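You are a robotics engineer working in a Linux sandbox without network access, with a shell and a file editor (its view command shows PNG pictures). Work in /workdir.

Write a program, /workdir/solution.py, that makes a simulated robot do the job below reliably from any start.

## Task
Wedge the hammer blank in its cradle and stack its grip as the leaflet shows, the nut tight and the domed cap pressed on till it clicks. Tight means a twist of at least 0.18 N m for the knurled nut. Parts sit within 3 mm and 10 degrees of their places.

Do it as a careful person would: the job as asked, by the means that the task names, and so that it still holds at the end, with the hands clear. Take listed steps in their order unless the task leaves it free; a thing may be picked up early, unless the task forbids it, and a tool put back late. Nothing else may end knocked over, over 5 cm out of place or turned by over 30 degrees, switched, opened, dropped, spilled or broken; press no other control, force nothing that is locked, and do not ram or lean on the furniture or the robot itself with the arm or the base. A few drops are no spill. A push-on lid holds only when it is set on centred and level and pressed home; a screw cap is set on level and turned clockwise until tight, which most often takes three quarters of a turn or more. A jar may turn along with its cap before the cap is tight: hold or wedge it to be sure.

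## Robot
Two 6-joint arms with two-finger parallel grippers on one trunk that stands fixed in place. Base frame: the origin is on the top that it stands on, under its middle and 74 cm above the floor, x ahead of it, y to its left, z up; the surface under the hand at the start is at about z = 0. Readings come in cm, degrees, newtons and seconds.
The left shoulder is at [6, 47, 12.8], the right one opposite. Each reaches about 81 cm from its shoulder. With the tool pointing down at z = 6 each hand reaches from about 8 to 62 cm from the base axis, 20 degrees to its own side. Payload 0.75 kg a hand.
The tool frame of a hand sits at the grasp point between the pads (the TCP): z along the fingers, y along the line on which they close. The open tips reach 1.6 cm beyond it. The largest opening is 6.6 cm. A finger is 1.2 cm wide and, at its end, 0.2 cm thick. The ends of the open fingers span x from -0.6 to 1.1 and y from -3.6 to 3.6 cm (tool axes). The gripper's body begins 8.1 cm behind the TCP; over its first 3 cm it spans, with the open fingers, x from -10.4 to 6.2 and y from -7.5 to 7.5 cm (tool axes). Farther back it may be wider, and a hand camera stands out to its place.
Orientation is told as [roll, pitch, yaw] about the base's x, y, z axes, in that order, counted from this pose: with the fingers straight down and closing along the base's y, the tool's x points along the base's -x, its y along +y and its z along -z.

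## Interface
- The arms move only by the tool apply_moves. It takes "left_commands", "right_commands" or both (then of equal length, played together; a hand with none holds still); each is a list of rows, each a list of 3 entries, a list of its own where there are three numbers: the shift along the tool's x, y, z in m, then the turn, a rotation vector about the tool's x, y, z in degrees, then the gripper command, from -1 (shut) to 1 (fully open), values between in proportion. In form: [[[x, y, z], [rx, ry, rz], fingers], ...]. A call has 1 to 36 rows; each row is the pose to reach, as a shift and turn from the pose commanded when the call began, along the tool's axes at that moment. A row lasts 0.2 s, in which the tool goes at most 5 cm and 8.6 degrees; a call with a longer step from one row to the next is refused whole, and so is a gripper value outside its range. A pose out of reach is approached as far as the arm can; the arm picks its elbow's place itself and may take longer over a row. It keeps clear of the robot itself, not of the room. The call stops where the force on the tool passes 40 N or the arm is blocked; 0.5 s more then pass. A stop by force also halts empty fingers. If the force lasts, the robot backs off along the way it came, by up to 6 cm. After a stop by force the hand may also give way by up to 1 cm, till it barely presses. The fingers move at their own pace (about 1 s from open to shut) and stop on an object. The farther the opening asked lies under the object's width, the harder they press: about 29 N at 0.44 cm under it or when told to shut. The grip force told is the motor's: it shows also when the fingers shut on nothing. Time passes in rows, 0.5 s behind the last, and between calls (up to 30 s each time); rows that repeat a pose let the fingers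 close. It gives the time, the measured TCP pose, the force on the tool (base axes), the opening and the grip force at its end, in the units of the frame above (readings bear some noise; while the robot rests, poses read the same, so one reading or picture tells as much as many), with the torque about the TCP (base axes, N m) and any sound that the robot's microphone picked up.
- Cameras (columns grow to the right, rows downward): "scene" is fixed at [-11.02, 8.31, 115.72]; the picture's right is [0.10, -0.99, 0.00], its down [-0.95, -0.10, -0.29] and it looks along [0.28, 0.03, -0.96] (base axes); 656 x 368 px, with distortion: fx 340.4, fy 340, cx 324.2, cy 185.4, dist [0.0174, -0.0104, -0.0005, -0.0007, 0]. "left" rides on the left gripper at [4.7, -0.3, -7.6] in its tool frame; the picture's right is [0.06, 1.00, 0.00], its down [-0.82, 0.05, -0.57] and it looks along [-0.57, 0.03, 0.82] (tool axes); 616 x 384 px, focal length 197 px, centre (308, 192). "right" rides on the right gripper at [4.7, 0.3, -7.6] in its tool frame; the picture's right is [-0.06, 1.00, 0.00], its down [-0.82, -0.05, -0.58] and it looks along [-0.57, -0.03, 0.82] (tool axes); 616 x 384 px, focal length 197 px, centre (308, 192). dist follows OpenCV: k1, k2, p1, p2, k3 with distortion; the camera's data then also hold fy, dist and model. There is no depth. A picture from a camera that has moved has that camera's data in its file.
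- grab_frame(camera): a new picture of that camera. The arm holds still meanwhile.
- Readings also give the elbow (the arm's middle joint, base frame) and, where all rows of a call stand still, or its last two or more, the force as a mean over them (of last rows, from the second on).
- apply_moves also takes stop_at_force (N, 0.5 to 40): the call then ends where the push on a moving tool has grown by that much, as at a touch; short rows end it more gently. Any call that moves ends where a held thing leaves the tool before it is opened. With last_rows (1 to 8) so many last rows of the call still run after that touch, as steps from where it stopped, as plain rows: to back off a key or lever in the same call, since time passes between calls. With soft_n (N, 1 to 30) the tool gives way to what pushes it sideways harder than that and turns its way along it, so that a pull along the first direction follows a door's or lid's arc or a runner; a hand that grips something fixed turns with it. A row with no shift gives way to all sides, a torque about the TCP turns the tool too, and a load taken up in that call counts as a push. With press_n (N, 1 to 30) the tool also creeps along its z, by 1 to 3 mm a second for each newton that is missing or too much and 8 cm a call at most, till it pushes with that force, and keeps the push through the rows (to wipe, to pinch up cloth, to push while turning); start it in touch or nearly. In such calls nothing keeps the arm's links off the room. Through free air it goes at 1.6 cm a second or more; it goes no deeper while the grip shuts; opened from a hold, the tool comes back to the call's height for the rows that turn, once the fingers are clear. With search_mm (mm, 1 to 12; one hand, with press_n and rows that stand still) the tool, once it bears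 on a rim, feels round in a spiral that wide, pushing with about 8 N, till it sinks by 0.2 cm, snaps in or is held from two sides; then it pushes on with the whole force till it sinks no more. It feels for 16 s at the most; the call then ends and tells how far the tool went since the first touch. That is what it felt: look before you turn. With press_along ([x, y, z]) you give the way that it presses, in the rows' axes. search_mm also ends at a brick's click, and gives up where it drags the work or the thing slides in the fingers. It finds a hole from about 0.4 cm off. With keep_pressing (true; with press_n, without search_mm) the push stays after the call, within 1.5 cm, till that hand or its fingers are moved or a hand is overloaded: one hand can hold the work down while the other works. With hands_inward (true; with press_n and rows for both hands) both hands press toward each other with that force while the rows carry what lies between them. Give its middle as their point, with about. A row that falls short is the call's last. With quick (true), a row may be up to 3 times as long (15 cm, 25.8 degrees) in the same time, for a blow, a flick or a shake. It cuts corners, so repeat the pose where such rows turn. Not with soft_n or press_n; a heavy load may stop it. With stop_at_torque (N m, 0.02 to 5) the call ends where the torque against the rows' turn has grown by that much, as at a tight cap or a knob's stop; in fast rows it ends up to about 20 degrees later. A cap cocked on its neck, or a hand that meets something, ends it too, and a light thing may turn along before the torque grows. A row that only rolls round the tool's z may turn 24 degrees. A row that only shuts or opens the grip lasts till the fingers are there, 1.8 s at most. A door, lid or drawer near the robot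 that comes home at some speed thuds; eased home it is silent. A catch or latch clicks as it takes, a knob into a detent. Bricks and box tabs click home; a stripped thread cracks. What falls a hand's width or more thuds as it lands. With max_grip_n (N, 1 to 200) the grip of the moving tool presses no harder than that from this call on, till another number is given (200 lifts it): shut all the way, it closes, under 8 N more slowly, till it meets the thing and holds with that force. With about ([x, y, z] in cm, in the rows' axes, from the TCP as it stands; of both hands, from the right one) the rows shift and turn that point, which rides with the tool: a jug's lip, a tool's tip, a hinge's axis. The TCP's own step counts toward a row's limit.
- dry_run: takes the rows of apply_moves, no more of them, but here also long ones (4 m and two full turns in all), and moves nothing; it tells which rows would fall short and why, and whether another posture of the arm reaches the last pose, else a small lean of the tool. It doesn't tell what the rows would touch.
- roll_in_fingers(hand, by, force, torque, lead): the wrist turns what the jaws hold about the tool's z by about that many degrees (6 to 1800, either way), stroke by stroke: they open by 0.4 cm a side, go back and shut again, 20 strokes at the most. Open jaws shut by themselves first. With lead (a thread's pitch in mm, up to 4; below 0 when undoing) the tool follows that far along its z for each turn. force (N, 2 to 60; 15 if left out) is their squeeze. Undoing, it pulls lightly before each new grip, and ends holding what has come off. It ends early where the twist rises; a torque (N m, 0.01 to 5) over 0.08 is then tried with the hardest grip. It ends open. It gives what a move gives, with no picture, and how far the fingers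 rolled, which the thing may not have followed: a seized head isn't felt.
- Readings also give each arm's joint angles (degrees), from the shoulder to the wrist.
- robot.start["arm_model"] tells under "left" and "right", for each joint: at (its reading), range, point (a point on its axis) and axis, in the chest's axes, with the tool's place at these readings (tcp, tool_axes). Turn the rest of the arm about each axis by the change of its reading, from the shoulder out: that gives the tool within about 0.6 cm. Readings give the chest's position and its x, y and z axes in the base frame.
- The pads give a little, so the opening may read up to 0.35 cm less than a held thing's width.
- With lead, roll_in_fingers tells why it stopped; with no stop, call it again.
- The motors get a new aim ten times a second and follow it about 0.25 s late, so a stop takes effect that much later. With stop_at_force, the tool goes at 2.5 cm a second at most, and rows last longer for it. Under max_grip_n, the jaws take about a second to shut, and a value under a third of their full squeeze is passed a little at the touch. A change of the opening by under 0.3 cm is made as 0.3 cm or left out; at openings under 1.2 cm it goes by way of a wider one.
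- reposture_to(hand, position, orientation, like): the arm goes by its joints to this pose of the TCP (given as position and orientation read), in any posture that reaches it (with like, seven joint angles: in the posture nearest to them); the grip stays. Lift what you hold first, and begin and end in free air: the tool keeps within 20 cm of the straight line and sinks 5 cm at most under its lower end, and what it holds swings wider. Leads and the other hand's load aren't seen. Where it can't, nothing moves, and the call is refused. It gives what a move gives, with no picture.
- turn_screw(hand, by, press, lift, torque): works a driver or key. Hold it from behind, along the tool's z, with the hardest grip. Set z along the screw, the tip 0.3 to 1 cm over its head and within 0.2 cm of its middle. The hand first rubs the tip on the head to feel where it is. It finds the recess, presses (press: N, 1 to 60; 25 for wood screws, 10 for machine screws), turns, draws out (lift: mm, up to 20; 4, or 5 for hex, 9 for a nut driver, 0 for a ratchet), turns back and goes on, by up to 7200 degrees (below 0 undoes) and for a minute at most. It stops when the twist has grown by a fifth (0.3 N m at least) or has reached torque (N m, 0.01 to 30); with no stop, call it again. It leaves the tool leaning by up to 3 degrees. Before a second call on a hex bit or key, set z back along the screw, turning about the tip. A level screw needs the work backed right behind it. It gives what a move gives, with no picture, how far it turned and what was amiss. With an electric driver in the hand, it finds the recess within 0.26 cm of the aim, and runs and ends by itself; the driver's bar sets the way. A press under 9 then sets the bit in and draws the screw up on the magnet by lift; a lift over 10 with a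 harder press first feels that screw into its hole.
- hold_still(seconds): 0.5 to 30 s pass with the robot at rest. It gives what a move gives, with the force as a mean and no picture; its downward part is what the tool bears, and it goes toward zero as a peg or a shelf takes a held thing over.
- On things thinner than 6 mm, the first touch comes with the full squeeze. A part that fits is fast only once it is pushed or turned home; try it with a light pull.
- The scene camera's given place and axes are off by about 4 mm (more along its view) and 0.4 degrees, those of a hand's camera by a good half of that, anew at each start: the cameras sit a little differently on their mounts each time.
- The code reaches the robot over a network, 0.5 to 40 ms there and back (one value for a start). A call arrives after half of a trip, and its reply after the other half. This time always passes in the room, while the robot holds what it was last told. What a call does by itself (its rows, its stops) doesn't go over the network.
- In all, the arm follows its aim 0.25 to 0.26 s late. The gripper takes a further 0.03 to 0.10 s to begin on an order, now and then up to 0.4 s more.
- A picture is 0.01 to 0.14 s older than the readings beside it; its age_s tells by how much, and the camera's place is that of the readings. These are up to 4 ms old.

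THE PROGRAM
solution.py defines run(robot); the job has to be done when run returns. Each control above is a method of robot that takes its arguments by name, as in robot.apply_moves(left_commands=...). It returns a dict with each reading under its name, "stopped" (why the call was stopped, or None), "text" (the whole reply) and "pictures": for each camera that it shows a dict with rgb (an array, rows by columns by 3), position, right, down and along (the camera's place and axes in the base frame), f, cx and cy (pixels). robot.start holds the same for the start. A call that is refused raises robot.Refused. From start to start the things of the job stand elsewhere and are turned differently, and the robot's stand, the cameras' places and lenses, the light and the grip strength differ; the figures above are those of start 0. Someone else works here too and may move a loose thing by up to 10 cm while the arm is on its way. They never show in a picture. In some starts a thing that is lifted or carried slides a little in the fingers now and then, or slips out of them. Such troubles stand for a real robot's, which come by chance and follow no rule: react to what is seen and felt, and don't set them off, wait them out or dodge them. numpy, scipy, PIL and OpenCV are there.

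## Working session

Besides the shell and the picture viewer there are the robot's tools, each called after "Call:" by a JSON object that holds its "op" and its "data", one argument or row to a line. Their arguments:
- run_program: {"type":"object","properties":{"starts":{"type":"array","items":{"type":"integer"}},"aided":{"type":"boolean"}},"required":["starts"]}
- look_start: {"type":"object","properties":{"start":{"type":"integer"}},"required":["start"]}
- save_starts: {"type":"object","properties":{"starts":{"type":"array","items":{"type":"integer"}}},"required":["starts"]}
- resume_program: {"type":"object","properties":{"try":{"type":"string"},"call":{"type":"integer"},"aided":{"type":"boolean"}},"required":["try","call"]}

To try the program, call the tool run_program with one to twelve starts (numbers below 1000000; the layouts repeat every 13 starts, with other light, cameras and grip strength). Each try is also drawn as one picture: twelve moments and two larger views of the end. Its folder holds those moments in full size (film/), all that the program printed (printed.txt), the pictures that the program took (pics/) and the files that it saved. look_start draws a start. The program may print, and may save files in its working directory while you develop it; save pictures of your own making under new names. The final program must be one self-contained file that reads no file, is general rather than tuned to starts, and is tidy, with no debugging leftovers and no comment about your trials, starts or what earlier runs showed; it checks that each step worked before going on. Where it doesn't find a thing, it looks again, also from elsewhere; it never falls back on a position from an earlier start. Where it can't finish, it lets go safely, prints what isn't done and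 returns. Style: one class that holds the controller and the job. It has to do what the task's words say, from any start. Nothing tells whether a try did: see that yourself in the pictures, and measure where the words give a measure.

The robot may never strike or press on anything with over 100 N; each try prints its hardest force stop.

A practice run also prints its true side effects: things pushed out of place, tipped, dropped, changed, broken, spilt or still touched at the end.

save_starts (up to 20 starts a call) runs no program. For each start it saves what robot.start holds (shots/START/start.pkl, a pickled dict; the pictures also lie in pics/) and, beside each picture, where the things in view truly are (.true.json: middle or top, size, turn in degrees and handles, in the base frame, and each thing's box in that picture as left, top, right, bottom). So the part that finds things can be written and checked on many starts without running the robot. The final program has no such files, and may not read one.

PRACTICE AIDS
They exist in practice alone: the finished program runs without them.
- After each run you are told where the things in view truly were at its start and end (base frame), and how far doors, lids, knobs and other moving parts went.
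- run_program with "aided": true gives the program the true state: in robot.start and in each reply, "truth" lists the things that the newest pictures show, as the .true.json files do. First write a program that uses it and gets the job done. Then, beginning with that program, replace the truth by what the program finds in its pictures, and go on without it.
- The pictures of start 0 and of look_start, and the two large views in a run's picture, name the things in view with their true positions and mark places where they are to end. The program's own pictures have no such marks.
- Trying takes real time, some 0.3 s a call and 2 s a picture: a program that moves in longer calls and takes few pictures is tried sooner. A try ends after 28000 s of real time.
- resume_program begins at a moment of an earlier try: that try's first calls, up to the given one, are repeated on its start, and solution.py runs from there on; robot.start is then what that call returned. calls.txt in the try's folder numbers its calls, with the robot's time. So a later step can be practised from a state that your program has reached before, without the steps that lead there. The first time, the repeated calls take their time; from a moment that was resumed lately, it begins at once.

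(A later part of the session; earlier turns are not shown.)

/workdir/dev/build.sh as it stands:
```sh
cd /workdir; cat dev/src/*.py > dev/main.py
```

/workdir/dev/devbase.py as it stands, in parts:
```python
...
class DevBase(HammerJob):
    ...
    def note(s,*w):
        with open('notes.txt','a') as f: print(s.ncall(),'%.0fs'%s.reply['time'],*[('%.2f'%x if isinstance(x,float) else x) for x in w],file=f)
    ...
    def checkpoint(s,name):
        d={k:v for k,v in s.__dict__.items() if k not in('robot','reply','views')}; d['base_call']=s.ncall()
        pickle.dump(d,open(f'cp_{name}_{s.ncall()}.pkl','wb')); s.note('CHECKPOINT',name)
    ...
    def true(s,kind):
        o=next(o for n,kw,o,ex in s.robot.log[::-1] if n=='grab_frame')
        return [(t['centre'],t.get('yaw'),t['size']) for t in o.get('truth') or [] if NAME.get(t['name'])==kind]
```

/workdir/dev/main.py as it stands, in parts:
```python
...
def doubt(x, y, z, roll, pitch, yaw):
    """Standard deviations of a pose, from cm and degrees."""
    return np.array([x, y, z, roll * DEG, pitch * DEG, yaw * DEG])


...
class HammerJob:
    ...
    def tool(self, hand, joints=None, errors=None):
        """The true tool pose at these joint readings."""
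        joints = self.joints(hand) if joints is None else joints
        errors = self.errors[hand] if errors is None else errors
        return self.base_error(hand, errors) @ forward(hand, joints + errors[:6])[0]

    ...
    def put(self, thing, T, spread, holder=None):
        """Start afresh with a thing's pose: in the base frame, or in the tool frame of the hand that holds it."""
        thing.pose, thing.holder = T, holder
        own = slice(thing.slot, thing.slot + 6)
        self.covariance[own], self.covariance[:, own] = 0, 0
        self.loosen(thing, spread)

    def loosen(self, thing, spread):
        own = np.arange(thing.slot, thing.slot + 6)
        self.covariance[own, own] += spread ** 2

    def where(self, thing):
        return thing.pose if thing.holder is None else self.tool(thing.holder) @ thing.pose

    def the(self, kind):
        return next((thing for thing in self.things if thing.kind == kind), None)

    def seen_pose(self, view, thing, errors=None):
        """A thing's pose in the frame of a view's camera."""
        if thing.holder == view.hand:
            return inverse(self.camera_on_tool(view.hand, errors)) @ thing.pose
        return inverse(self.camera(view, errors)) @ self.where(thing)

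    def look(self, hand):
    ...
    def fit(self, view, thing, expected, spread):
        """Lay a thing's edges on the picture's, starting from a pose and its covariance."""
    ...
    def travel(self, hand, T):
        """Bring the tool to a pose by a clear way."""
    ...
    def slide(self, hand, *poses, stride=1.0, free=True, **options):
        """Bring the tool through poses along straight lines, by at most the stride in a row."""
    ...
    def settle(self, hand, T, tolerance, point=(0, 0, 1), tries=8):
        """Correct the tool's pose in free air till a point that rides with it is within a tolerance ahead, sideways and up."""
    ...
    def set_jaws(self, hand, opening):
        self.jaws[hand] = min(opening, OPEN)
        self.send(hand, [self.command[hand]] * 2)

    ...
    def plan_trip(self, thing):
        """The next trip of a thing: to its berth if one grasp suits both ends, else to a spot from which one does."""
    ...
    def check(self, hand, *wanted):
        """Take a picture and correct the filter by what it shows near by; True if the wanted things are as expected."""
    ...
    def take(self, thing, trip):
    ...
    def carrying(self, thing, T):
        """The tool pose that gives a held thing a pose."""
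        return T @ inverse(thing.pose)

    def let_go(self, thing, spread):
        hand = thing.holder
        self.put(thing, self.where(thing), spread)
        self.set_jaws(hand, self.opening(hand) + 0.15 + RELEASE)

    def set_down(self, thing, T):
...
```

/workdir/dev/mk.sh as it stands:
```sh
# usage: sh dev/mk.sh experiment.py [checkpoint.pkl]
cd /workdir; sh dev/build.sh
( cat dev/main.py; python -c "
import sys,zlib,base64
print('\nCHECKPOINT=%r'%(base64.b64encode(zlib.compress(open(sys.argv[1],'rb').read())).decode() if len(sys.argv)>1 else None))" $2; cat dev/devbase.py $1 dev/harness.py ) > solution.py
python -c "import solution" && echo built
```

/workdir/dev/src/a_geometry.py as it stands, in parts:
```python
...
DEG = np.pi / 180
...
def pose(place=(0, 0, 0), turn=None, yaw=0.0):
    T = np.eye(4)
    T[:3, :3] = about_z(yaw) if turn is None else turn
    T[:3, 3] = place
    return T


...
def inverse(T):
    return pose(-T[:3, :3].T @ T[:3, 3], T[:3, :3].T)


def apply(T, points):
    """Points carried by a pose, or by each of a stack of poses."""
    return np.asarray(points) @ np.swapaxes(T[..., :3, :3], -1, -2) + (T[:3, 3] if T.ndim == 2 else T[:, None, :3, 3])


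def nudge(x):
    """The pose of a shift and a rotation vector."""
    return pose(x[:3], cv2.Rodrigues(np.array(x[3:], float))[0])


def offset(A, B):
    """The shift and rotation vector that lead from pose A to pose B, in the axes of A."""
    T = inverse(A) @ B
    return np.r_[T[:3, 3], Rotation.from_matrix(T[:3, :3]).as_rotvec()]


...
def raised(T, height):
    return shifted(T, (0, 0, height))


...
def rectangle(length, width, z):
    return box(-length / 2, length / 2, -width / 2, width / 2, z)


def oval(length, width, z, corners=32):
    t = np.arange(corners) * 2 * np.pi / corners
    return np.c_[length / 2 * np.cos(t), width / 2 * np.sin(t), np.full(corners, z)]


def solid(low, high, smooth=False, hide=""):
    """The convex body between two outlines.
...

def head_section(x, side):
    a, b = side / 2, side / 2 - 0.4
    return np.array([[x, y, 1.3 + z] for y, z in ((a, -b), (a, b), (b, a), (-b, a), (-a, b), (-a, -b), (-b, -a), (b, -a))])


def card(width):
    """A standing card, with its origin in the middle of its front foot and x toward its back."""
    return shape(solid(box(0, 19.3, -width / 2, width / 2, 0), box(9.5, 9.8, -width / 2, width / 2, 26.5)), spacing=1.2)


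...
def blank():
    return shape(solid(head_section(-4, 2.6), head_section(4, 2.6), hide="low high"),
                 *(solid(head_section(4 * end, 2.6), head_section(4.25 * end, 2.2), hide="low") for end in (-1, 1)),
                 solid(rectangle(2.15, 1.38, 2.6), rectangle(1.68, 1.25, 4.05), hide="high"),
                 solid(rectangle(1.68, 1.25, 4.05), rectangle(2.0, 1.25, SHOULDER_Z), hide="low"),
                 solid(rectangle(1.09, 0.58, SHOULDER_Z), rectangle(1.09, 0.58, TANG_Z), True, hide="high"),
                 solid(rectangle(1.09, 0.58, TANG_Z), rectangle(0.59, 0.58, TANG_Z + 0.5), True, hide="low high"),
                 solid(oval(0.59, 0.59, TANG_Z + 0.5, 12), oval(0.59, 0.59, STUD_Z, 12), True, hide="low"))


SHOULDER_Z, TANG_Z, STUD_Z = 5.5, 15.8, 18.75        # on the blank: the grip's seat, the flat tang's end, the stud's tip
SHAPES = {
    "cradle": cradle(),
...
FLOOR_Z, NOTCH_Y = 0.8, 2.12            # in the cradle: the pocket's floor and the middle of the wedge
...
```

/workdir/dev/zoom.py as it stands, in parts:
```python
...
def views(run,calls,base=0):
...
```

View /workdir/tmp/a.png

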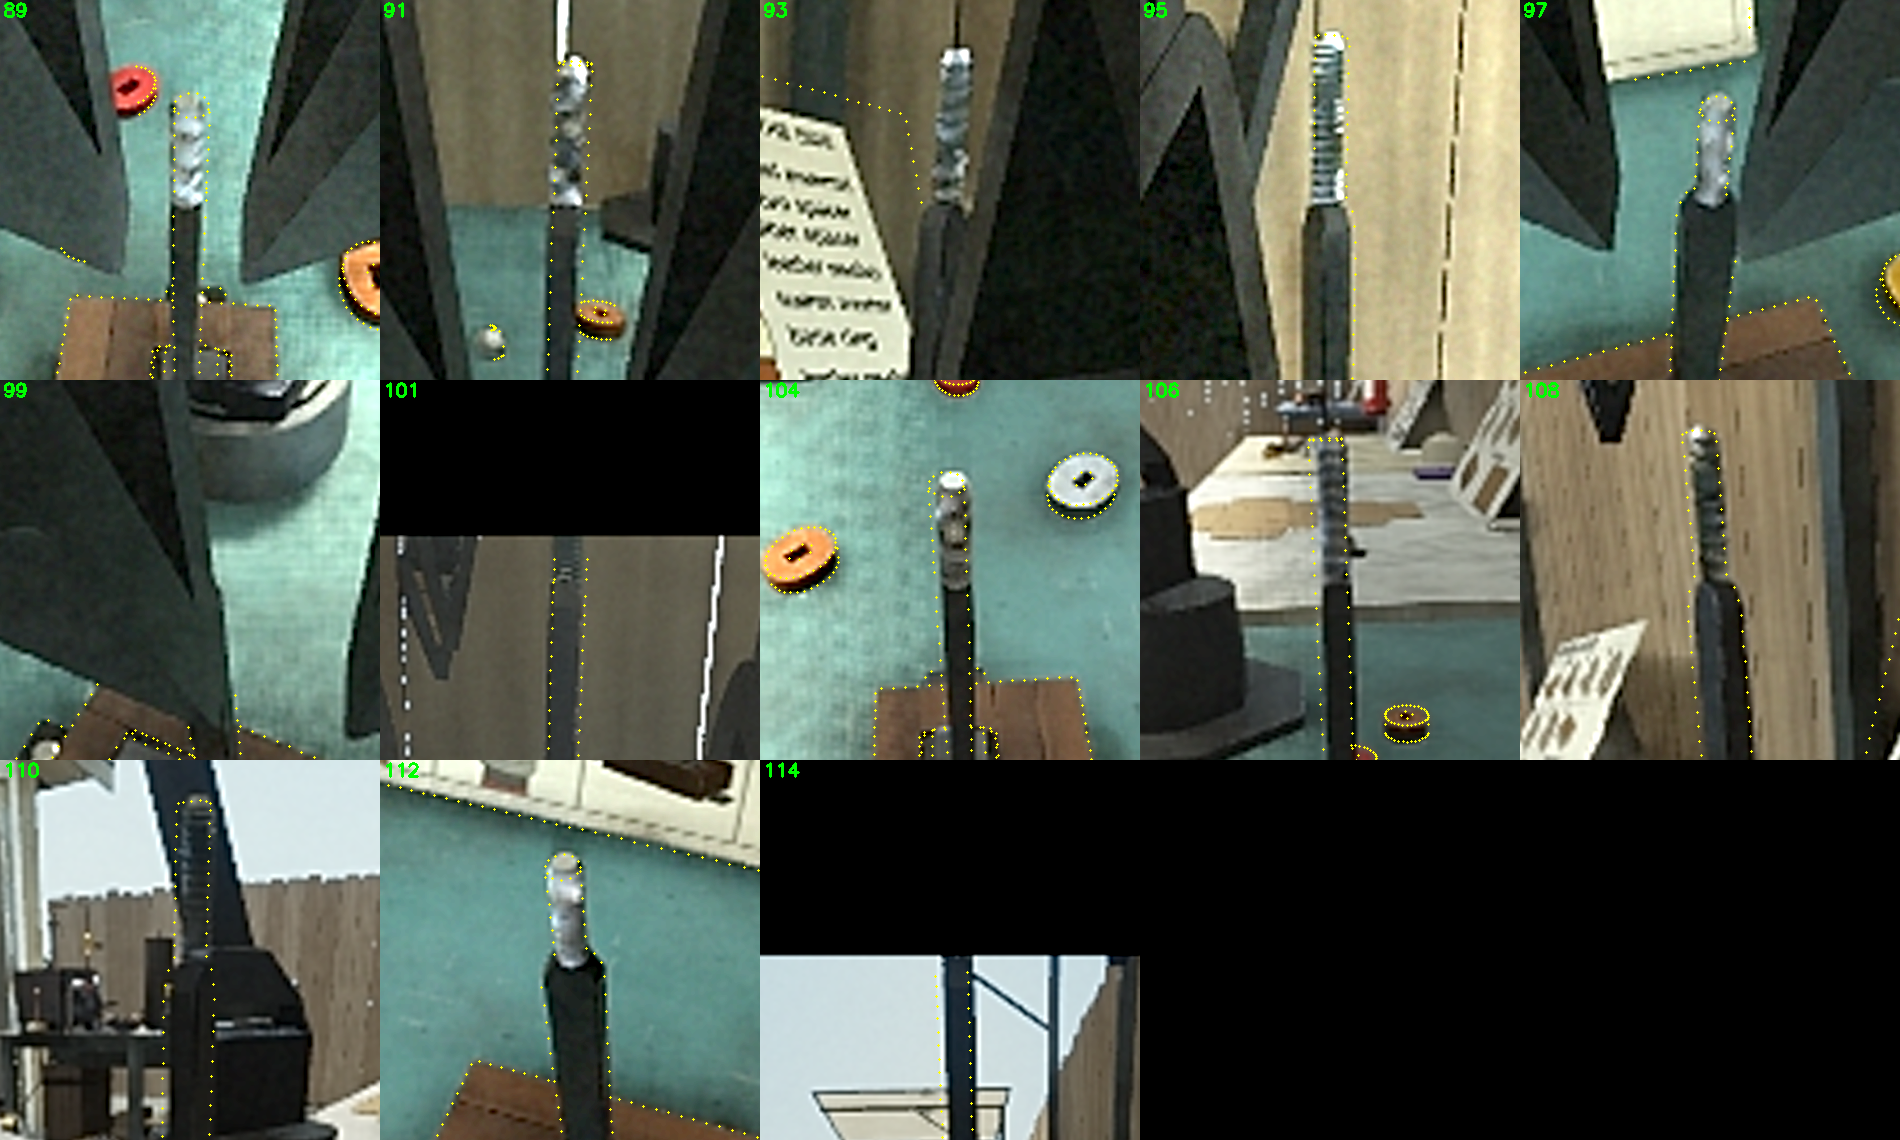

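```bash
cd /workdir && BASE=87 python dev/zoom.py 012_start0 blank:3:5.5 3 600 89 93 95 101 108 112
```

```text
(no output)
```

View /workdir/tmp/a.png

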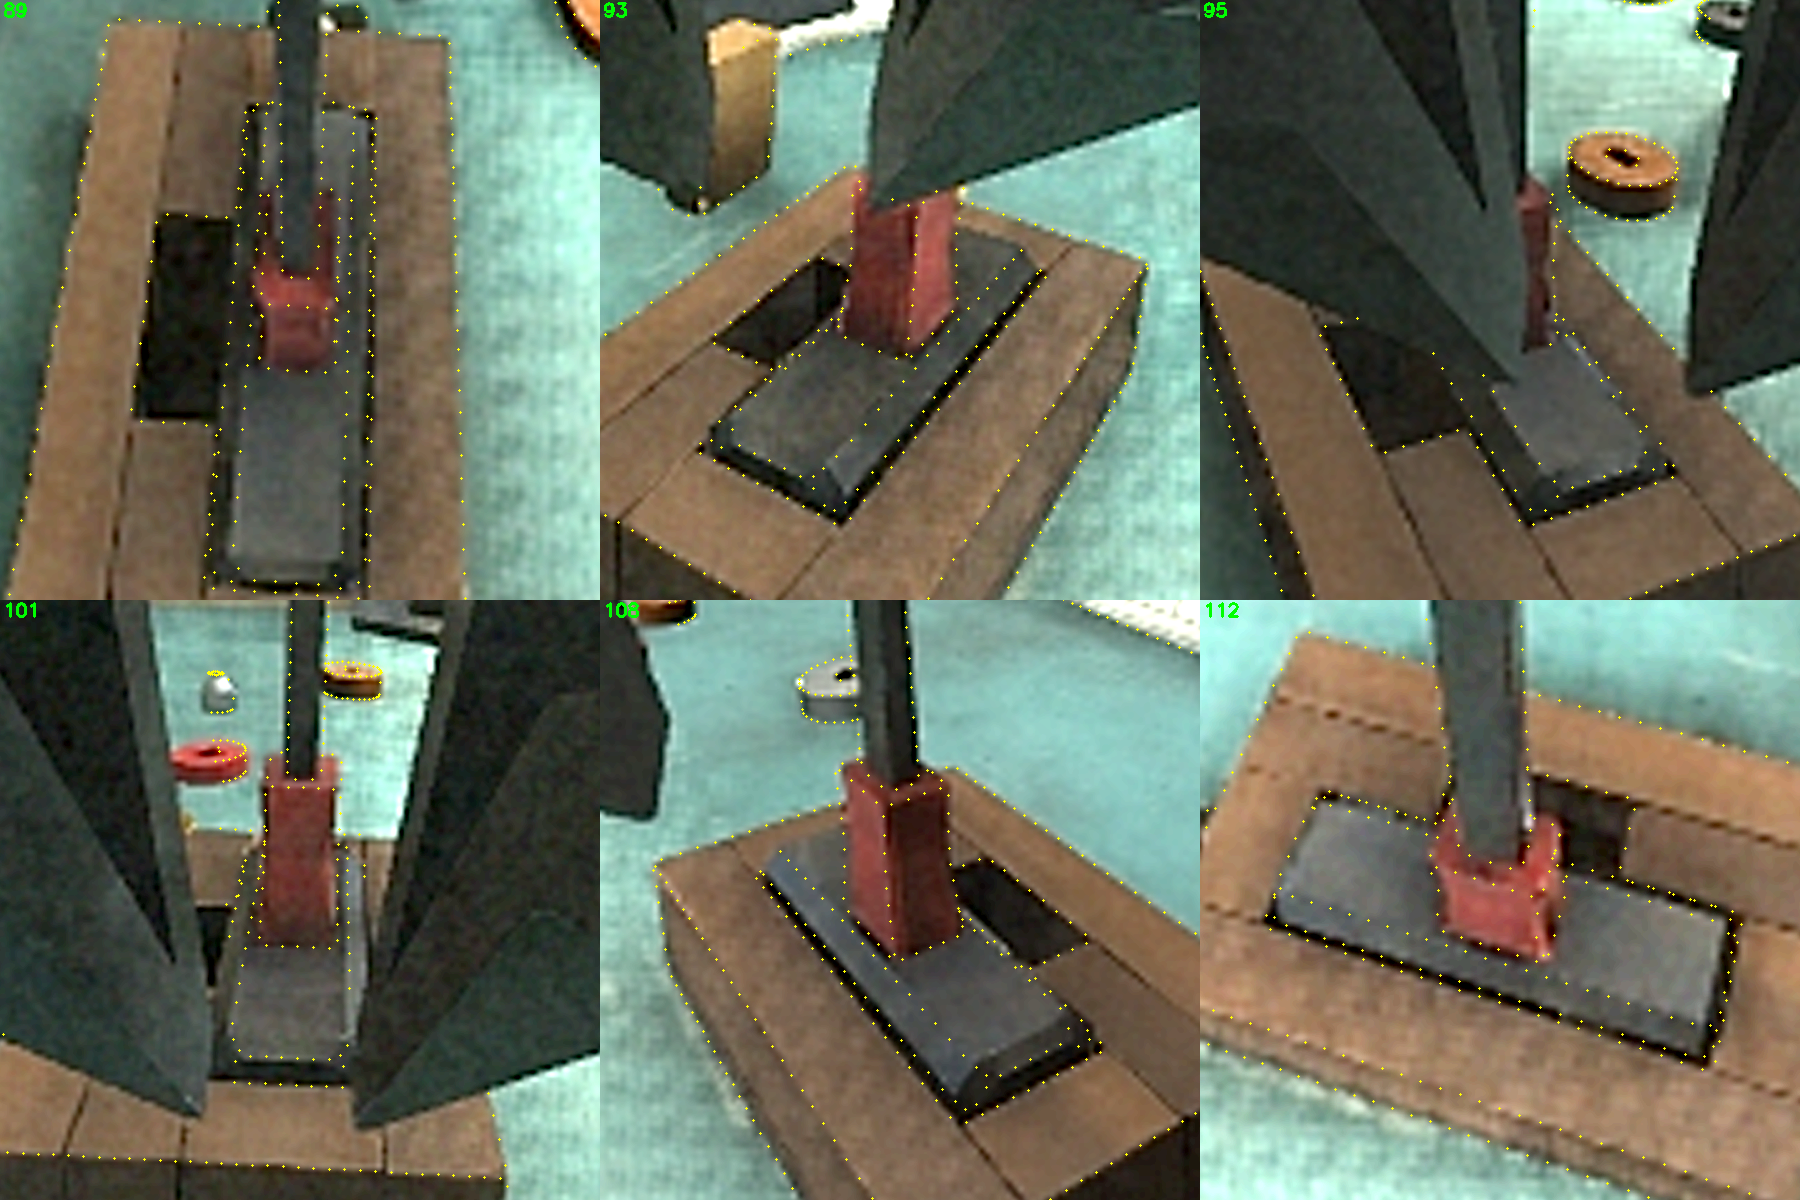

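```bash
cd /workdir && python - <<'E'
p='dev/src/a_geometry.py'; s=open(p).read()
old=s[s.index("                 solid(rectangle(1.09, 0.58, SHOULDER_Z)"):s.index("SHAPES = {")]
new='''                 solid(bevelled(1.1, 0.6, 0.1, SHOULDER_Z), bevelled(1.1, 0.6, 0.1, TANG_Z), True, hide="high"),
                 solid(bevelled(1.1, 0.6, 0.1, TANG_Z), bevelled(0.6, 0.6, 0.15, TANG_Z + 0.5), True, hide="low high"),
                 solid(oval(0.6, 0.6, TANG_Z + 0.5, 12), oval(0.6, 0.6, STUD_Z - 0.2, 12), True, hide="low high"),
                 solid(oval(0.6, 0.6, STUD_Z - 0.2, 12), oval(0.4, 0.4, STUD_Z, 12), True, hide="low"))


SHOULDER_Z, TANG_Z, STUD_Z = 5.5, 15.8, 18.85        # on the blank: the grip's seat, the flat tang's end, the stud's tip
'''
s=s.replace(old,new)
old=s[s.index("def head_section"):s.index("def card(")]
new='''def head_section(x, side):
    return bevelled(side, side, 0.4, x)[:, ::-1] + (0, 0, 1.3)


'''
s=s.replace(old,new)
s=s.replace("def oval(",'''def bevelled(length, width, bevel, z):
    a, b = length / 2, width / 2
    half = np.array([[a, bevel - b], [a, b - bevel], [a - bevel, b], [bevel - a, b]])
    return np.c_[np.r_[half, -half], np.full(8, z)]


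def oval(''')
open(p,'w').write(s)
E
sh dev/build.sh; cat > tmp/t20.py <<'E'
import sys;sys.path.insert(0,'/workdir/dev')
from zoom import *
V=list(views('011_start0',['85','87'],27))+list(views('012_start0',['88-120'],87))
for c,j,v in V:
    b,cr=j.the('blank'),j.the('cradle'); b.holder=None; b.pose=cr.pose@pose((0,0,FLOOR_Z))
    f=j.fit(v,b,j.seen_pose(v,b),np.diag(doubt(.2,.2,.2,1.5,1.5,1.5)**2))
    if f: print(c,v.hand,round(f.match,2),f.count,f.moved[:3],f.moved[3:]/DEG,'tip',apply(nudge(f.moved),(0,0,STUD_Z))-(0,0,STUD_Z),'sd',np.sqrt(np.diag(f.spread))*[1,1,1,57,57,57])
E
python tmp/t20.py;  BASE=27 python dev/zoom.py 011_start0 blank:16:3.5 3 600 83 85 87
```

```text
85 left 0.61 287 [ 0.03  0.05 -0.04] [-0.07  0.01  0.07] tip [ 0.03  0.08 -0.04] sd [0.03 0.01 0.07 0.06 0.29 0.3 ]
87 left 0.64 206 [-0.08  0.07  0.09] [0.01 0.33 0.31] tip [0.03 0.06 0.09] sd [0.03 0.02 0.14 0.08 0.22 0.35]
89 left 0.64 218 [ 0.01  0.08 -0.02] [-0.02  0.03  0.13] tip [ 0.02  0.08 -0.02] sd [0.04 0.02 0.13 0.08 0.38 0.37]
91 left 0.69 247 [-0.01  0.06 -0.03] [-0.12  0.2   0.03] tip [ 0.05  0.1  -0.03] sd [0.06 0.02 0.04 0.1  0.77 0.42]
93 left 0.68 109 [ 0.01  0.12 -0.02] [ 1.22 -0.21  0.06] tip [-0.06 -0.28 -0.02] sd [0.11 0.06 0.08 0.54 0.76 0.47]
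95 left 0.68 106 [ 0.04 -0.01 -0.17] [0.11 0.62 0.12] tip [ 0.24 -0.04 -0.17] sd [0.12 0.05 0.04 0.33 0.79 0.7 ]
97 left 0.76 194 [0.03 0.05 0.08] [ 0.2  -0.1  -0.04] tip [-0.01 -0.02  0.08] sd [0.03 0.03 0.13 0.26 0.15 0.34]
99 left 0.65 129 [-0.16  0.03 -0.03] [-0.3   1.11 -0.1 ] tip [ 0.21  0.12 -0.03] sd [0.05 0.05 0.13 0.56 0.5  0.37]
101 left 0.86 205 [-0.05  0.05 -0.  ] [-0.1  -0.02 -0.01] tip [-0.06  0.08 -0.  ] sd [0.14 0.02 0.05 0.09 0.8  0.36]
104 right 0.73 222 [0.01 0.07 0.01] [-0.13 -0.04  0.1 ] tip [0.   0.11 0.01] sd [0.04 0.02 0.12 0.08 0.33 0.37]
106 right 0.73 246 [0.08 0.04 0.  ] [-0.27 -0.55  0.49] tip [-0.1   0.13  0.  ] sd [0.08 0.02 0.03 0.1  0.93 0.37]
108 right 0.79 226 [ 0.02  0.07 -0.01] [-0.07 -0.13 -0.03] tip [-0.02  0.09 -0.01] sd [0.1  0.04 0.03 0.26 0.61 0.51]
110 right 0.72 227 [ 0.02  0.04 -0.01] [-0.21 -0.09 -0.17] tip [-0.02  0.11 -0.01] sd [0.09 0.03 0.03 0.27 0.69 0.44]
112 right 0.75 199 [0.06 0.05 0.09] [ 0.27 -0.07 -0.03] tip [ 0.03 -0.04  0.09] sd [0.03 0.03 0.13 0.27 0.17 0.35]
114 right 0.81 222 [ 0.04  0.09 -0.02] [-0.08  0.09 -0.14] tip [ 0.07  0.12 -0.02] sd [0.14 0.02 0.05 0.09 0.8  0.34]
```

View /workdir/tmp/a.png

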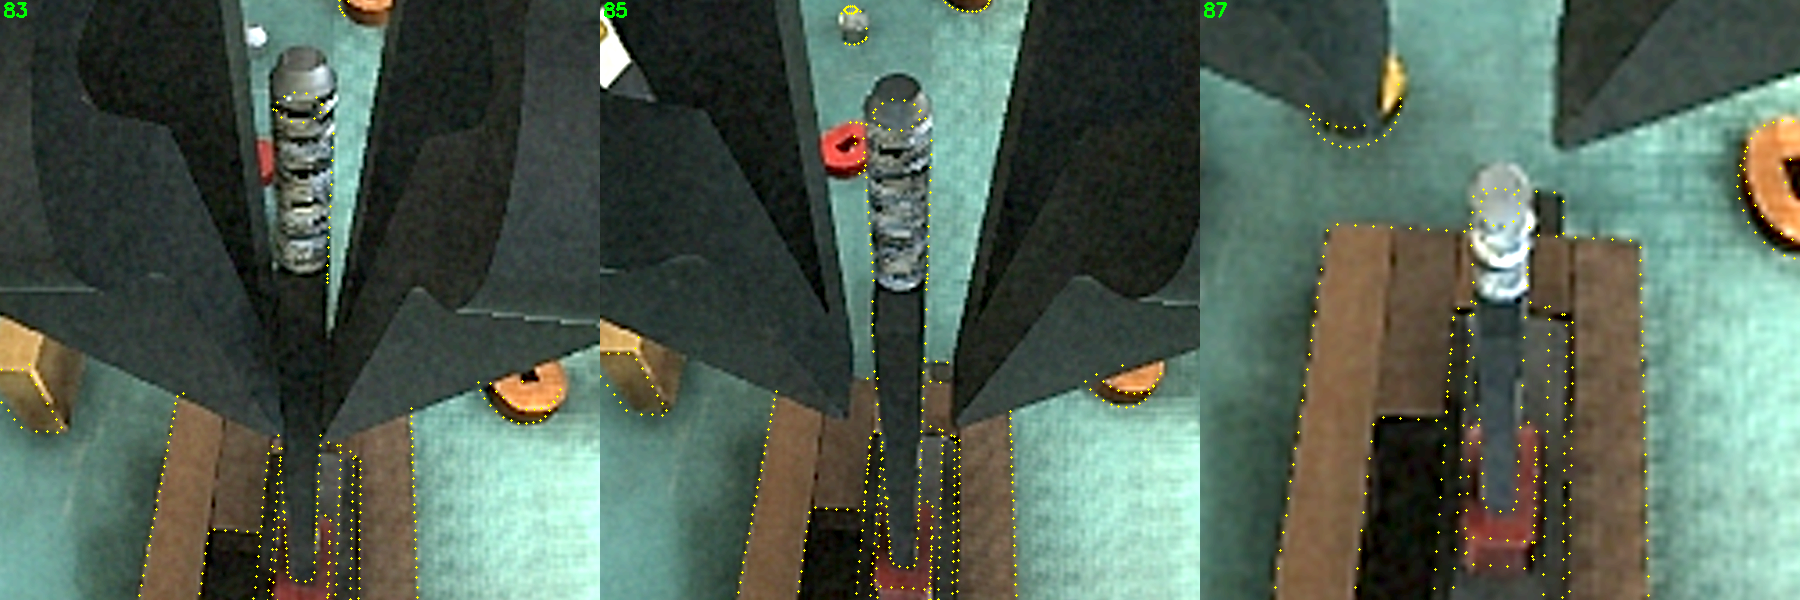

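```bash
cd /workdir && python - <<'E'
s=open('dev/devbase.py').read()
s+='''    def extra(s):
        return [l for l in s.reply['text'].split('\\n') if not l.startswith(('left_','right_','chest','time','truth'))]
'''
open('dev/devbase.py','w').write(s)
E
cat > dev/e8.py <<'E'
class Dev(DevBase):
    def main(s):
        blank,cradle,wedge=s.the('blank'),s.the('cradle'),s.the('wedge')
        s.put(blank,cradle.pose@pose((0,0,FLOOR_Z)),doubt(.05,.05,.01,.1,.1,.3))
        while True:
            trip=s.plan_trip(wedge); s.note('trip',trip.hand,trip.last,trip.strain); s.take(wedge,trip)
            if trip.last: break
            s.set_down(wedge,trip.end)
        hand=trip.hand; inside=inverse(cradle.pose)@trip.end; inside[2,3]=0
        tool_at=lambda h: s.carrying(wedge,raised(cradle.pose@inside,h))
        at=lambda: offset(cradle.pose@inside,s.where(wedge))*[1,1,1,57,57,57]
        s.travel(hand,tool_at(4.5)); s.checkpoint('wedgeabove')
        s.note('seen',s.check(hand,wedge,cradle,blank),at())
        s.settle(hand,tool_at(3.6),(.1,.1,.2),wedge.pose[:3,3],tries=3)
        for h in (2.5,1.8,1.3,.8,.3,-.3,-.9,-1.5):
            s.slide(hand,tool_at(h),stride=.4,free=False); s.look(hand)
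            s.note('push',h,at(),s.reply[hand+'_wrist_force'],s.true('wedge'),s.true('blank')[0][0],s.extra())
        s.slide(hand,s.tool(hand),free=False)
        s.loosen(wedge,doubt(.1,.1,.4,3,3,1))
        s.note('seen',s.check(hand,wedge,cradle,blank),at())
        s.let_go(wedge,doubt(.1,.1,.2,2,2,1)); wedge.built=True
        s.slide(hand,s.tool(hand)@pose((0,0,-3)))
        s.note('seen',s.check(hand,wedge,cradle,blank),at(),s.true('wedge'))
        s.checkpoint('wedgein')
E
sh dev/mk.sh dev/e8.py runs/011_start0/cp_wedge_87.pkl
```

```text
built
```

Call:
{"op": "resume_program", "data": {
  "try": "011_start0",
  "call": 87,
  "aided": true
}}

```text
start 0: the program ran to its end; ended at 218 s after 49 calls; force stops 0; side effects: none; picture: runs/013_start0/film.png
truly, at the start (base frame, cm): forged hammer blank middle [32.8, 23.6, 9.4], turned -85.0 degrees; oak wedge middle [27.5, 0.5, 2.3], turned -88.0 degrees; brass guard middle [1.3, -15.9, 0.4], turned -136.0 degrees; horn spacer middle [1.9, 18.5, 0.5], turned -65.0 degrees; fiber spacer middle [21.9, -11.4, 0.4], turned -127.0 degrees; leather washer middle [22.6, 41.6, 0.6], turned -90.0 degrees; leather washer middle [10.6, -0.8, 0.6], turned -78.0 degrees; bone ring middle [-0.7, 26.7, 0.6], turned -66.0 degrees; leather washer middle [16.4, -25.2, 0.6], turned -62.0 degrees; leather washer middle [11.1, 22.4, 0.6], turned -142.0 degrees; fiber spacer middle [19.0, 36.3, 0.4], turned -75.0 degrees; horn spacer middle [0.9, -10.0, 0.5], turned -97.0 degrees; steel pommel middle [25.0, 26.4, 0.5], turned -134.0 degrees; knurled nut middle [22.7, -2.9, 0.6], turned -61.0 degrees; domed cap middle [22.6, -20.9, 0.8], turned -70.0 degrees; mug middle [49.0, -39.5, 4.8],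 turned -99.0 degrees
truly, at the end (base frame, cm): forged hammer blank middle [18.0, 8.0, 10.2], turned -90.0 degrees; oak wedge middle [20.1, 7.9, 3.1], turned -90.0 degrees; brass guard middle [1.3, -15.9, 0.4], turned -136.0 degrees; horn spacer middle [1.9, 18.5, 0.5], turned -65.0 degrees; fiber spacer middle [21.9, -11.4, 0.4], turned -127.0 degrees; leather washer middle [22.6, 41.6, 0.6], turned -90.0 degrees; leather washer middle [10.6, -0.8, 0.6], turned -78.0 degrees; bone ring middle [-0.7, 26.7, 0.6], turned -66.0 degrees; leather washer middle [16.4, -25.2, 0.6], turned -62.0 degrees; leather washer middle [11.1, 22.4, 0.6], turned -142.0 degrees; fiber spacer middle [19.0, 36.3, 0.4], turned -75.0 degrees; horn spacer middle [0.9, -10.0, 0.5], turned -97.0 degrees; steel pommel middle [25.0, 26.4, 0.5], turned -134.0 degrees; knurled nut middle [22.7, -2.9, 0.6], turned -61.0 degrees; domed cap middle [22.6, -20.9, 0.8], turned -70.0 degrees; leaflet middle [47.3, 19.3, 13.3], turned -92.0 degrees
calls 49 real 79 cpu 6
```

```bash
cd /workdir && grep -v "  fit [^w]" runs/013_start0/notes.txt | cut -c1-260; BASE=87 python dev/zoom.py 013_start0 wedge:2.5:4.5 5 380 108-150
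```

```text
87 148s trip left False 1.76
89 154s   fit wedge 0.89 56 0 [ 0.12 -0.05 -0.06] [-0.   -0.02 -0.63]
90 157s settle [ 0.09 -0.14  0.43] 0.40 [ 0.22 -0.13 -0.58 -0.08  0.81  0.62]
91 158s settle [-0.12 -0.04 -0.02] 0.31 [-0.01  0.07 -0.14  0.02 -0.22 -0.11]
92 158s   fit wedge 0.88 69 2 [-0.01  0.03 -0.03] [-0.04 -0.06 -0.04]
93 159s settle [-0.03 -0.1  -0.22] 0.28 [ 0.03  0.06  0.29  0.16 -0.55 -0.11]
94 160s settle [-0.01  0.09  0.01] 0.18 [-0.15 -0.16  0.28  0.11 -0.19 -0.08]
97 164s   fit wedge 0.77 43 1 [ 0.01 -0.    0.11] [-0.28 -1.5  -0.07]
99 169s   fit wedge 0.76 44 0 [0.   0.01 0.02] [ 0.05 -0.12  0.19]
103 176s trip left True 0.56
105 183s   fit wedge 0.92 60 0 [-0.04 -0.13  0.03] [-0.04  0.02  0.16]
106 185s settle [ 0.02 -0.02  0.08] 0.24 [-0.01 -0.04 -0.08  0.03  0.26  0.1 ]
107 185s   fit wedge 0.91 73 2 [ 0.02  0.02 -0.01] [-0.11  0.02 -0.12]
108 187s settle [-0.07  0.08 -0.01] 0.35 [-0.05  0.1  -0.19  0.08 -0.03  0.22]
111 190s   fit wedge 0.93 58 0 [-0.03 -0.04  0.01] [-0.95  0.34 -0.08]
112 195s CHECKPOINT wedgeabove
113 195s   fit wedge 0.93 58 0 [-0. -0.  0.] [-0.04  0.08 -0.05]
113 195s seen True [-0.2   0.03  4.02 -0.51  0.52  0.07]
113 195s settle [ 0.03  0.2  -0.42] 0.74 [-0.23  0.07  0.5   0.05 -1.21  0.52]
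114 196s settle [-0.13  0.25  0.26] 0.66 [ 0.07 -0.13 -0.39 -0.24 -0.06 -0.49]
115 198s settle [-0.07 -0.09 -0.05] 0.27 [ 0.1  -0.01  0.09  0.1  -0.04 -0.14]
117 200s push 2.50 [-0.14 -0.08  2.5   0.01 -0.23  0.05] [-1.8, 3.7, -2.2] [([20.0, 8.1, 4.9], -90.0, [3.6, 1.6, 4.6])] [18.1, 8.0, 10.2] ["left joints allow a turn about the tool's z of: [220.0, -120.0]"]
119 201s push 1.80 [-0.02  0.02  1.95 -0.02 -0.23 -0.26] [-1.5, 3.3, -1.4] [([20.1, 8.0, 4.3], -90.0, [3.6, 1.6, 4.6])] [18.1, 8.0, 10.2] ["left joints allow a turn about the tool's z of: [220.0, -120.0]"]
121 203s push 1.30 [-0.14 -0.05  1.32 -0.03 -0.02 -0.18] [-2.6, 3.4, -1.6] [([20.1, 8.1, 3.7], -90.0, [3.6, 1.6, 4.6])] [18.0, 8.0, 10.2] ["left joints allow a turn about the tool's z of: [220.0, -130.0]"]
123 205s push 0.80 [-0.02  0.06  0.85 -0.03  0.05 -0.06] [3.9, -2.9, 1.1] [([20.2, 7.9, 3.2], -90.0, [3.6, 1.6, 4.6])] [18.0, 8.0, 10.2] ["left joints allow a turn about the tool's z of: [220.0, -130.0]"]
125 206s push 0.30 [ 0.03  0.02  0.75 -0.16 -0.34 -0.05] [1.1, 1.6, 5.2] [([20.1, 8.0, 3.1], -90.0, [3.6, 1.6, 4.6])] [18.0, 8.0, 10.2] ["left joints allow a turn about the tool's z of: [220.0, -130.0]"]
127 208s push -0.30 [ 0.09 -0.01  0.7  -0.38 -0.8   0.12] [-2.4, 4.4, 9.2] [([20.1, 7.9, 3.1], -90.0, [3.6, 1.6, 4.6])] [18.0, 8.0, 10.2] ["left joints allow a turn about the tool's z of: [220.0, -130.0]"]
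129 211s push -0.90 [ 0.11 -0.06  0.67 -0.62 -1.32  0.07] [-2.8, 8.4, 17.2] [([20.1, 7.9, 3.1], -90.0, [3.6, 1.6, 4.6])] [18.0, 8.0, 10.2] ["left joints allow a turn about the tool's z of: [220.0, -130.0]"]
131 213s push -1.50 [ 0.12 -0.08  0.34 -0.74 -1.4   0.12] [-3.2, 8.9, 18.5] [([20.1, 7.9, 3.1], -90.0, [3.6, 1.6, 4.6])] [18.0, 8.0, 10.2] ["left joints allow a turn about the tool's z of: [210.0, -130.0]"]
133 214s   fit wedge 0.94 59 1 [-0.02 -0.01  0.36] [0.11 0.47 0.21]
133 214s seen True [ 0.05 -0.07  0.72 -0.6  -0.9   0.33]
136 218s   fit wedge 0.91 67 0 [0.   0.02 0.07] [-0.5   0.63 -0.01]
136 218s seen True [ 0.06 -0.06  0.78 -1.1  -0.26  0.31] [([20.1, 7.9, 3.1], -90.0, [3.6, 1.6, 4.6])]
136 218s CHECKPOINT wedgein
```

View /workdir/tmp/a.png

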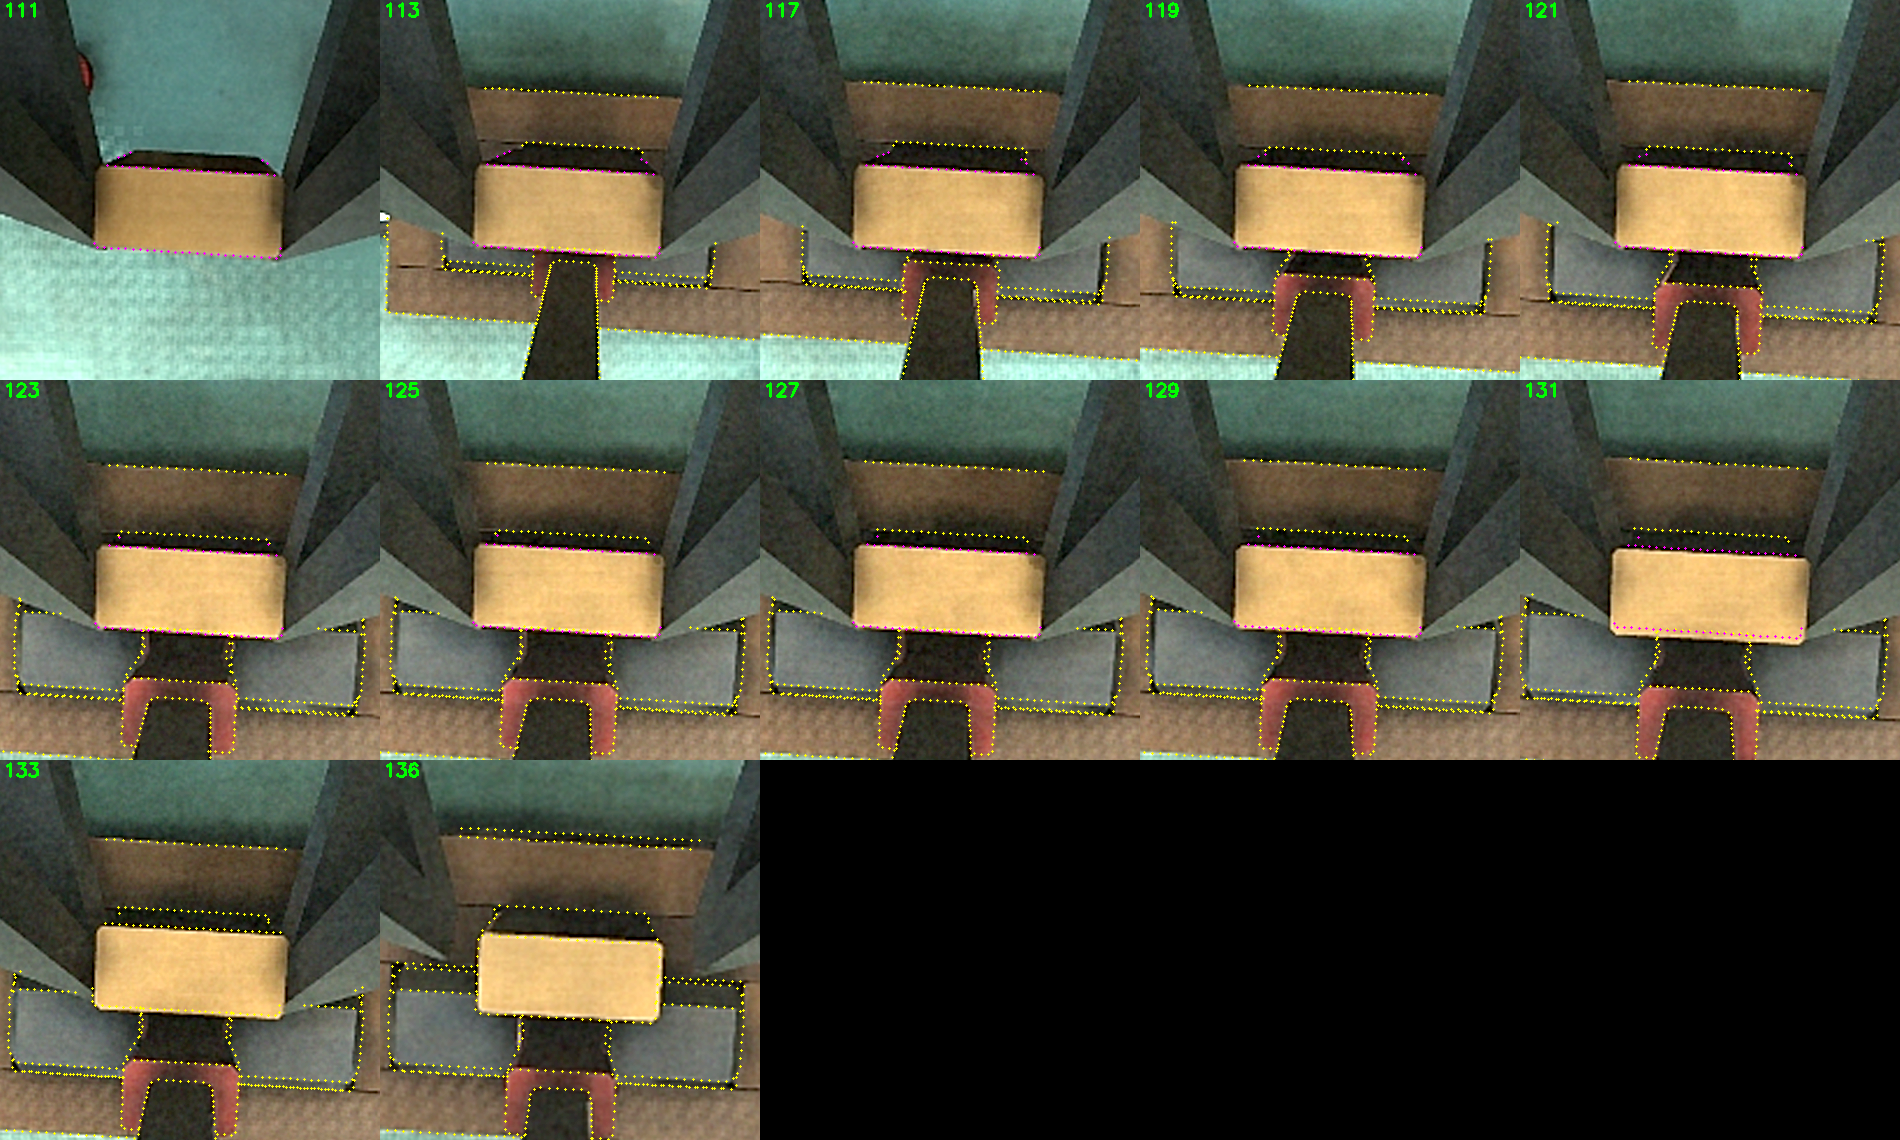

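```bash
cd /workdir && sed -i "s/'time','truth'))/'time','truth','left joints','right joints'))/" dev/devbase.py && cat > dev/e9.py <<'E'
class Dev(DevBase):
    def main(s):
        blank,cradle,wedge=s.the('blank'),s.the('cradle'),s.the('wedge'); hand='left'
        G=s.tool(hand)@pose((0,0,2.6))
        def rep(tag):
            s.look(hand); s.note(tag,s.tool(hand)[:3,3],s.reply[hand+'_wrist_force'],s.reply[hand+'_grip_width'],s.true('wedge'),s.true('blank')[0][0],s.extra())
        def pull():
            s.slide(hand,G); s.set_jaws(hand,0); rep('grip')
            for h in (.3,.6,1.0):
                s.slide(hand,raised(G,h),stride=.3,free=False); rep('pull %.1f'%h)
            s.slide(hand,G,stride=.3,free=False); rep('back')
            s.set_jaws(hand,4.6); s.slide(hand,G@pose((0,0,-3.5)))
        pull()
        top=apply(wedge.pose,(0,0,4.6)); P=pose(top,G[:3,:3])@pose((0.3,0,-1.6))
        s.slide(hand,raised(P,1.5)); s.set_jaws(hand,0.0)
        for h in (0,-1,-2,-2.7,-3.4,-4):
            s.slide(hand,raised(P,h),stride=.3,free=False); rep('press %.1f'%h)
            if s.reply['stopped']: break
        s.slide(hand,raised(P,1.5),free=False); s.set_jaws(hand,4.8); s.slide(hand,G@pose((0,0,-3.5)))
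        pull()
E
sh dev/mk.sh dev/e9.py runs/013_start0/cp_wedgein_136.pkl
```

```text
built
```

Call:
{"op": "resume_program", "data": {
  "try": "013_start0",
  "call": 136,
  "aided": true
}}

```text
start 0: the program ran to its end; ended at 268 s after 41 calls; force stops 1, the hardest at 40 N; side effects: none; picture: runs/014_start0/film.png
truly, at the start (base frame, cm): forged hammer blank middle [32.8, 23.6, 9.4], turned -85.0 degrees; oak wedge middle [27.5, 0.5, 2.3], turned -88.0 degrees; brass guard middle [1.3, -15.9, 0.4], turned -136.0 degrees; horn spacer middle [1.9, 18.5, 0.5], turned -65.0 degrees; fiber spacer middle [21.9, -11.4, 0.4], turned -127.0 degrees; leather washer middle [22.6, 41.6, 0.6], turned -90.0 degrees; leather washer middle [10.6, -0.8, 0.6], turned -78.0 degrees; bone ring middle [-0.7, 26.7, 0.6], turned -66.0 degrees; leather washer middle [16.4, -25.2, 0.6], turned -62.0 degrees; leather washer middle [11.1, 22.4, 0.6], turned -142.0 degrees; fiber spacer middle [19.0, 36.3, 0.4], turned -75.0 degrees; horn spacer middle [0.9, -10.0, 0.5], turned -97.0 degrees; steel pommel middle [25.0, 26.4, 0.5], turned -134.0 degrees; knurled nut middle [22.7, -2.9, 0.6], turned -61.0 degrees; domed cap middle [22.6, -20.9, 0.8], turned -70.0 degrees; mug middle [49.0, -39.5, 4.8], turned -99.0 degrees
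truly, at the end (base frame, cm): forged hammer blank middle [18.0, 8.0, 10.2], turned -90.0 degrees; oak wedge middle [20.1, 7.9, 3.1], turned -90.0 degrees; brass guard middle [1.3, -15.9, 0.4], turned -136.0 degrees; horn spacer middle [1.9, 18.5, 0.5], turned -65.0 degrees; fiber spacer middle [21.9, -11.4, 0.4], turned -127.0 degrees; leather washer middle [22.6, 41.6, 0.6], turned -90.0 degrees; leather washer middle [10.6, -0.8, 0.6], turned -78.0 degrees; bone ring middle [-0.7, 26.7, 0.6], turned -66.0 degrees; leather washer middle [16.4, -25.2, 0.6], turned -62.0 degrees; leather washer middle [11.1, 22.4, 0.6], turned -142.0 degrees; fiber spacer middle [19.0, 36.3, 0.4], turned -75.0 degrees; horn spacer middle [0.9, -10.0, 0.5], turned -97.0 degrees; steel pommel middle [25.0, 26.4, 0.5], turned -134.0 degrees; knurled nut middle [22.7, -2.9, 0.6], turned -61.0 degrees; domed cap middle [22.6, -20.9, 0.8], turned -70.0 degrees; leaflet middle [47.3, 19.3, 13.3], turned -92.0 degrees
calls 41 real 49 cpu 1
```

```bash
cd /workdir && cat runs/014_start0/notes.txt | cut -c1-260; RAW=1 BASE=136 python dev/zoom.py 014_start0 wedge:2.5:4.5 6 300 108-190
```

```text
139 221s grip [20.83  7.94  5.28] [-3.9, 5.3, -1.0] 3.51 [([20.1, 8.0, 3.2], -90.0, [3.6, 1.6, 4.6])] [18.0, 8.0, 10.2] []
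141 222s pull 0.3 [20.77  7.86  5.52] [2.8, -1.1, -0.8] 3.51 [([20.1, 7.9, 3.4], -90.0, [3.6, 1.6, 4.6])] [18.0, 8.0, 10.2] []
143 224s pull 0.6 [20.76  7.86  5.51] [0.4, 0.5, -3.0] 3.51 [([20.1, 7.9, 3.4], -90.0, [3.6, 1.6, 4.6])] [18.0, 8.0, 10.2] []
145 226s pull 1.0 [20.71  7.83  6.1 ] [4.8, -4.4, -0.5] 3.51 [([20.0, 7.9, 4.0], -90.0, [3.6, 1.6, 4.6])] [18.0, 8.0, 10.2] []
147 228s back [20.75  7.86  5.19] [1.4, 0.9, -0.6] 3.51 [([20.1, 7.9, 3.1], -90.0, [3.6, 1.6, 4.6])] [18.0, 8.0, 10.2] []
153 238s press 0.0 [20.79  7.85  6.9 ] [-1.8, 0.7, -0.9] 0.00 [([20.1, 8.0, 3.1], -90.0, [3.6, 1.6, 4.6])] [18.0, 8.0, 10.2] []
155 240s press -1.0 [20.84  7.76  6.77] [1.6, 1.3, 8.4] 0.00 [([20.1, 7.9, 3.1], -90.0, [3.6, 1.6, 4.6])] [18.0, 8.0, 10.2] []
157 243s press -2.0 [20.87  7.75  6.73] [-3.6, 11.2, 19.4] 0.00 [([20.1, 7.9, 3.1], -90.0, [3.6, 1.6, 4.6])] [18.0, 8.0, 10.2] []
159 246s press -2.7 [20.9   7.67  6.73] [-5.4, 14.0, 24.6] 0.00 [([20.1, 7.9, 3.1], -90.0, [3.6, 1.6, 4.6])] [18.0, 8.0, 10.2] []
161 249s press -3.4 [20.82  7.58  6.84] [1.1, -1.0, -0.8] 0.00 [([20.1, 8.0, 3.1], -90.0, [3.6, 1.6, 4.6])] [18.0, 8.0, 10.2] ['stops so far: 1, the hardest at 40 N', 'stopped in row 15 (left hand): the force on the tool passed its limit at 40 N (the readings 
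167 258s grip [20.48  7.88  5.3 ] [-4.4, 6.6, 0.7] 3.51 [([20.1, 7.9, 3.2], -90.0, [3.6, 1.6, 4.6])] [18.0, 8.0, 10.2] ['stops so far: 1, the hardest at 40 N']
169 259s pull 0.3 [20.6   7.85  5.51] [0.8, 1.2, 2.6] 3.51 [([20.2, 7.9, 3.4], -90.0, [3.6, 1.6, 4.6])] [18.0, 8.0, 10.2] ['stops so far: 1, the hardest at 40 N']
171 261s pull 0.6 [20.57  7.87  5.42] [0.3, 0.2, -2.1] 3.51 [([20.2, 7.9, 3.3], -90.0, [3.6, 1.6, 4.6])] [18.0, 8.0, 10.2] ['stops so far: 1, the hardest at 40 N']
173 263s pull 1.0 [20.61  7.85  5.75] [2.8, -3.0, -1.0] 3.51 [([20.2, 7.9, 3.6], -90.0, [3.6, 1.6, 4.6])] [18.0, 8.0, 10.2] ['stops so far: 1, the hardest at 40 N']
175 264s back [20.59  7.9   5.22] [1.5, 0.1, 4.5] 3.51 [([20.2, 7.9, 3.1], -90.0, [3.6, 1.6, 4.6])] [18.0, 8.0, 10.2] ['stops so far: 1, the hardest at 40 N']
```

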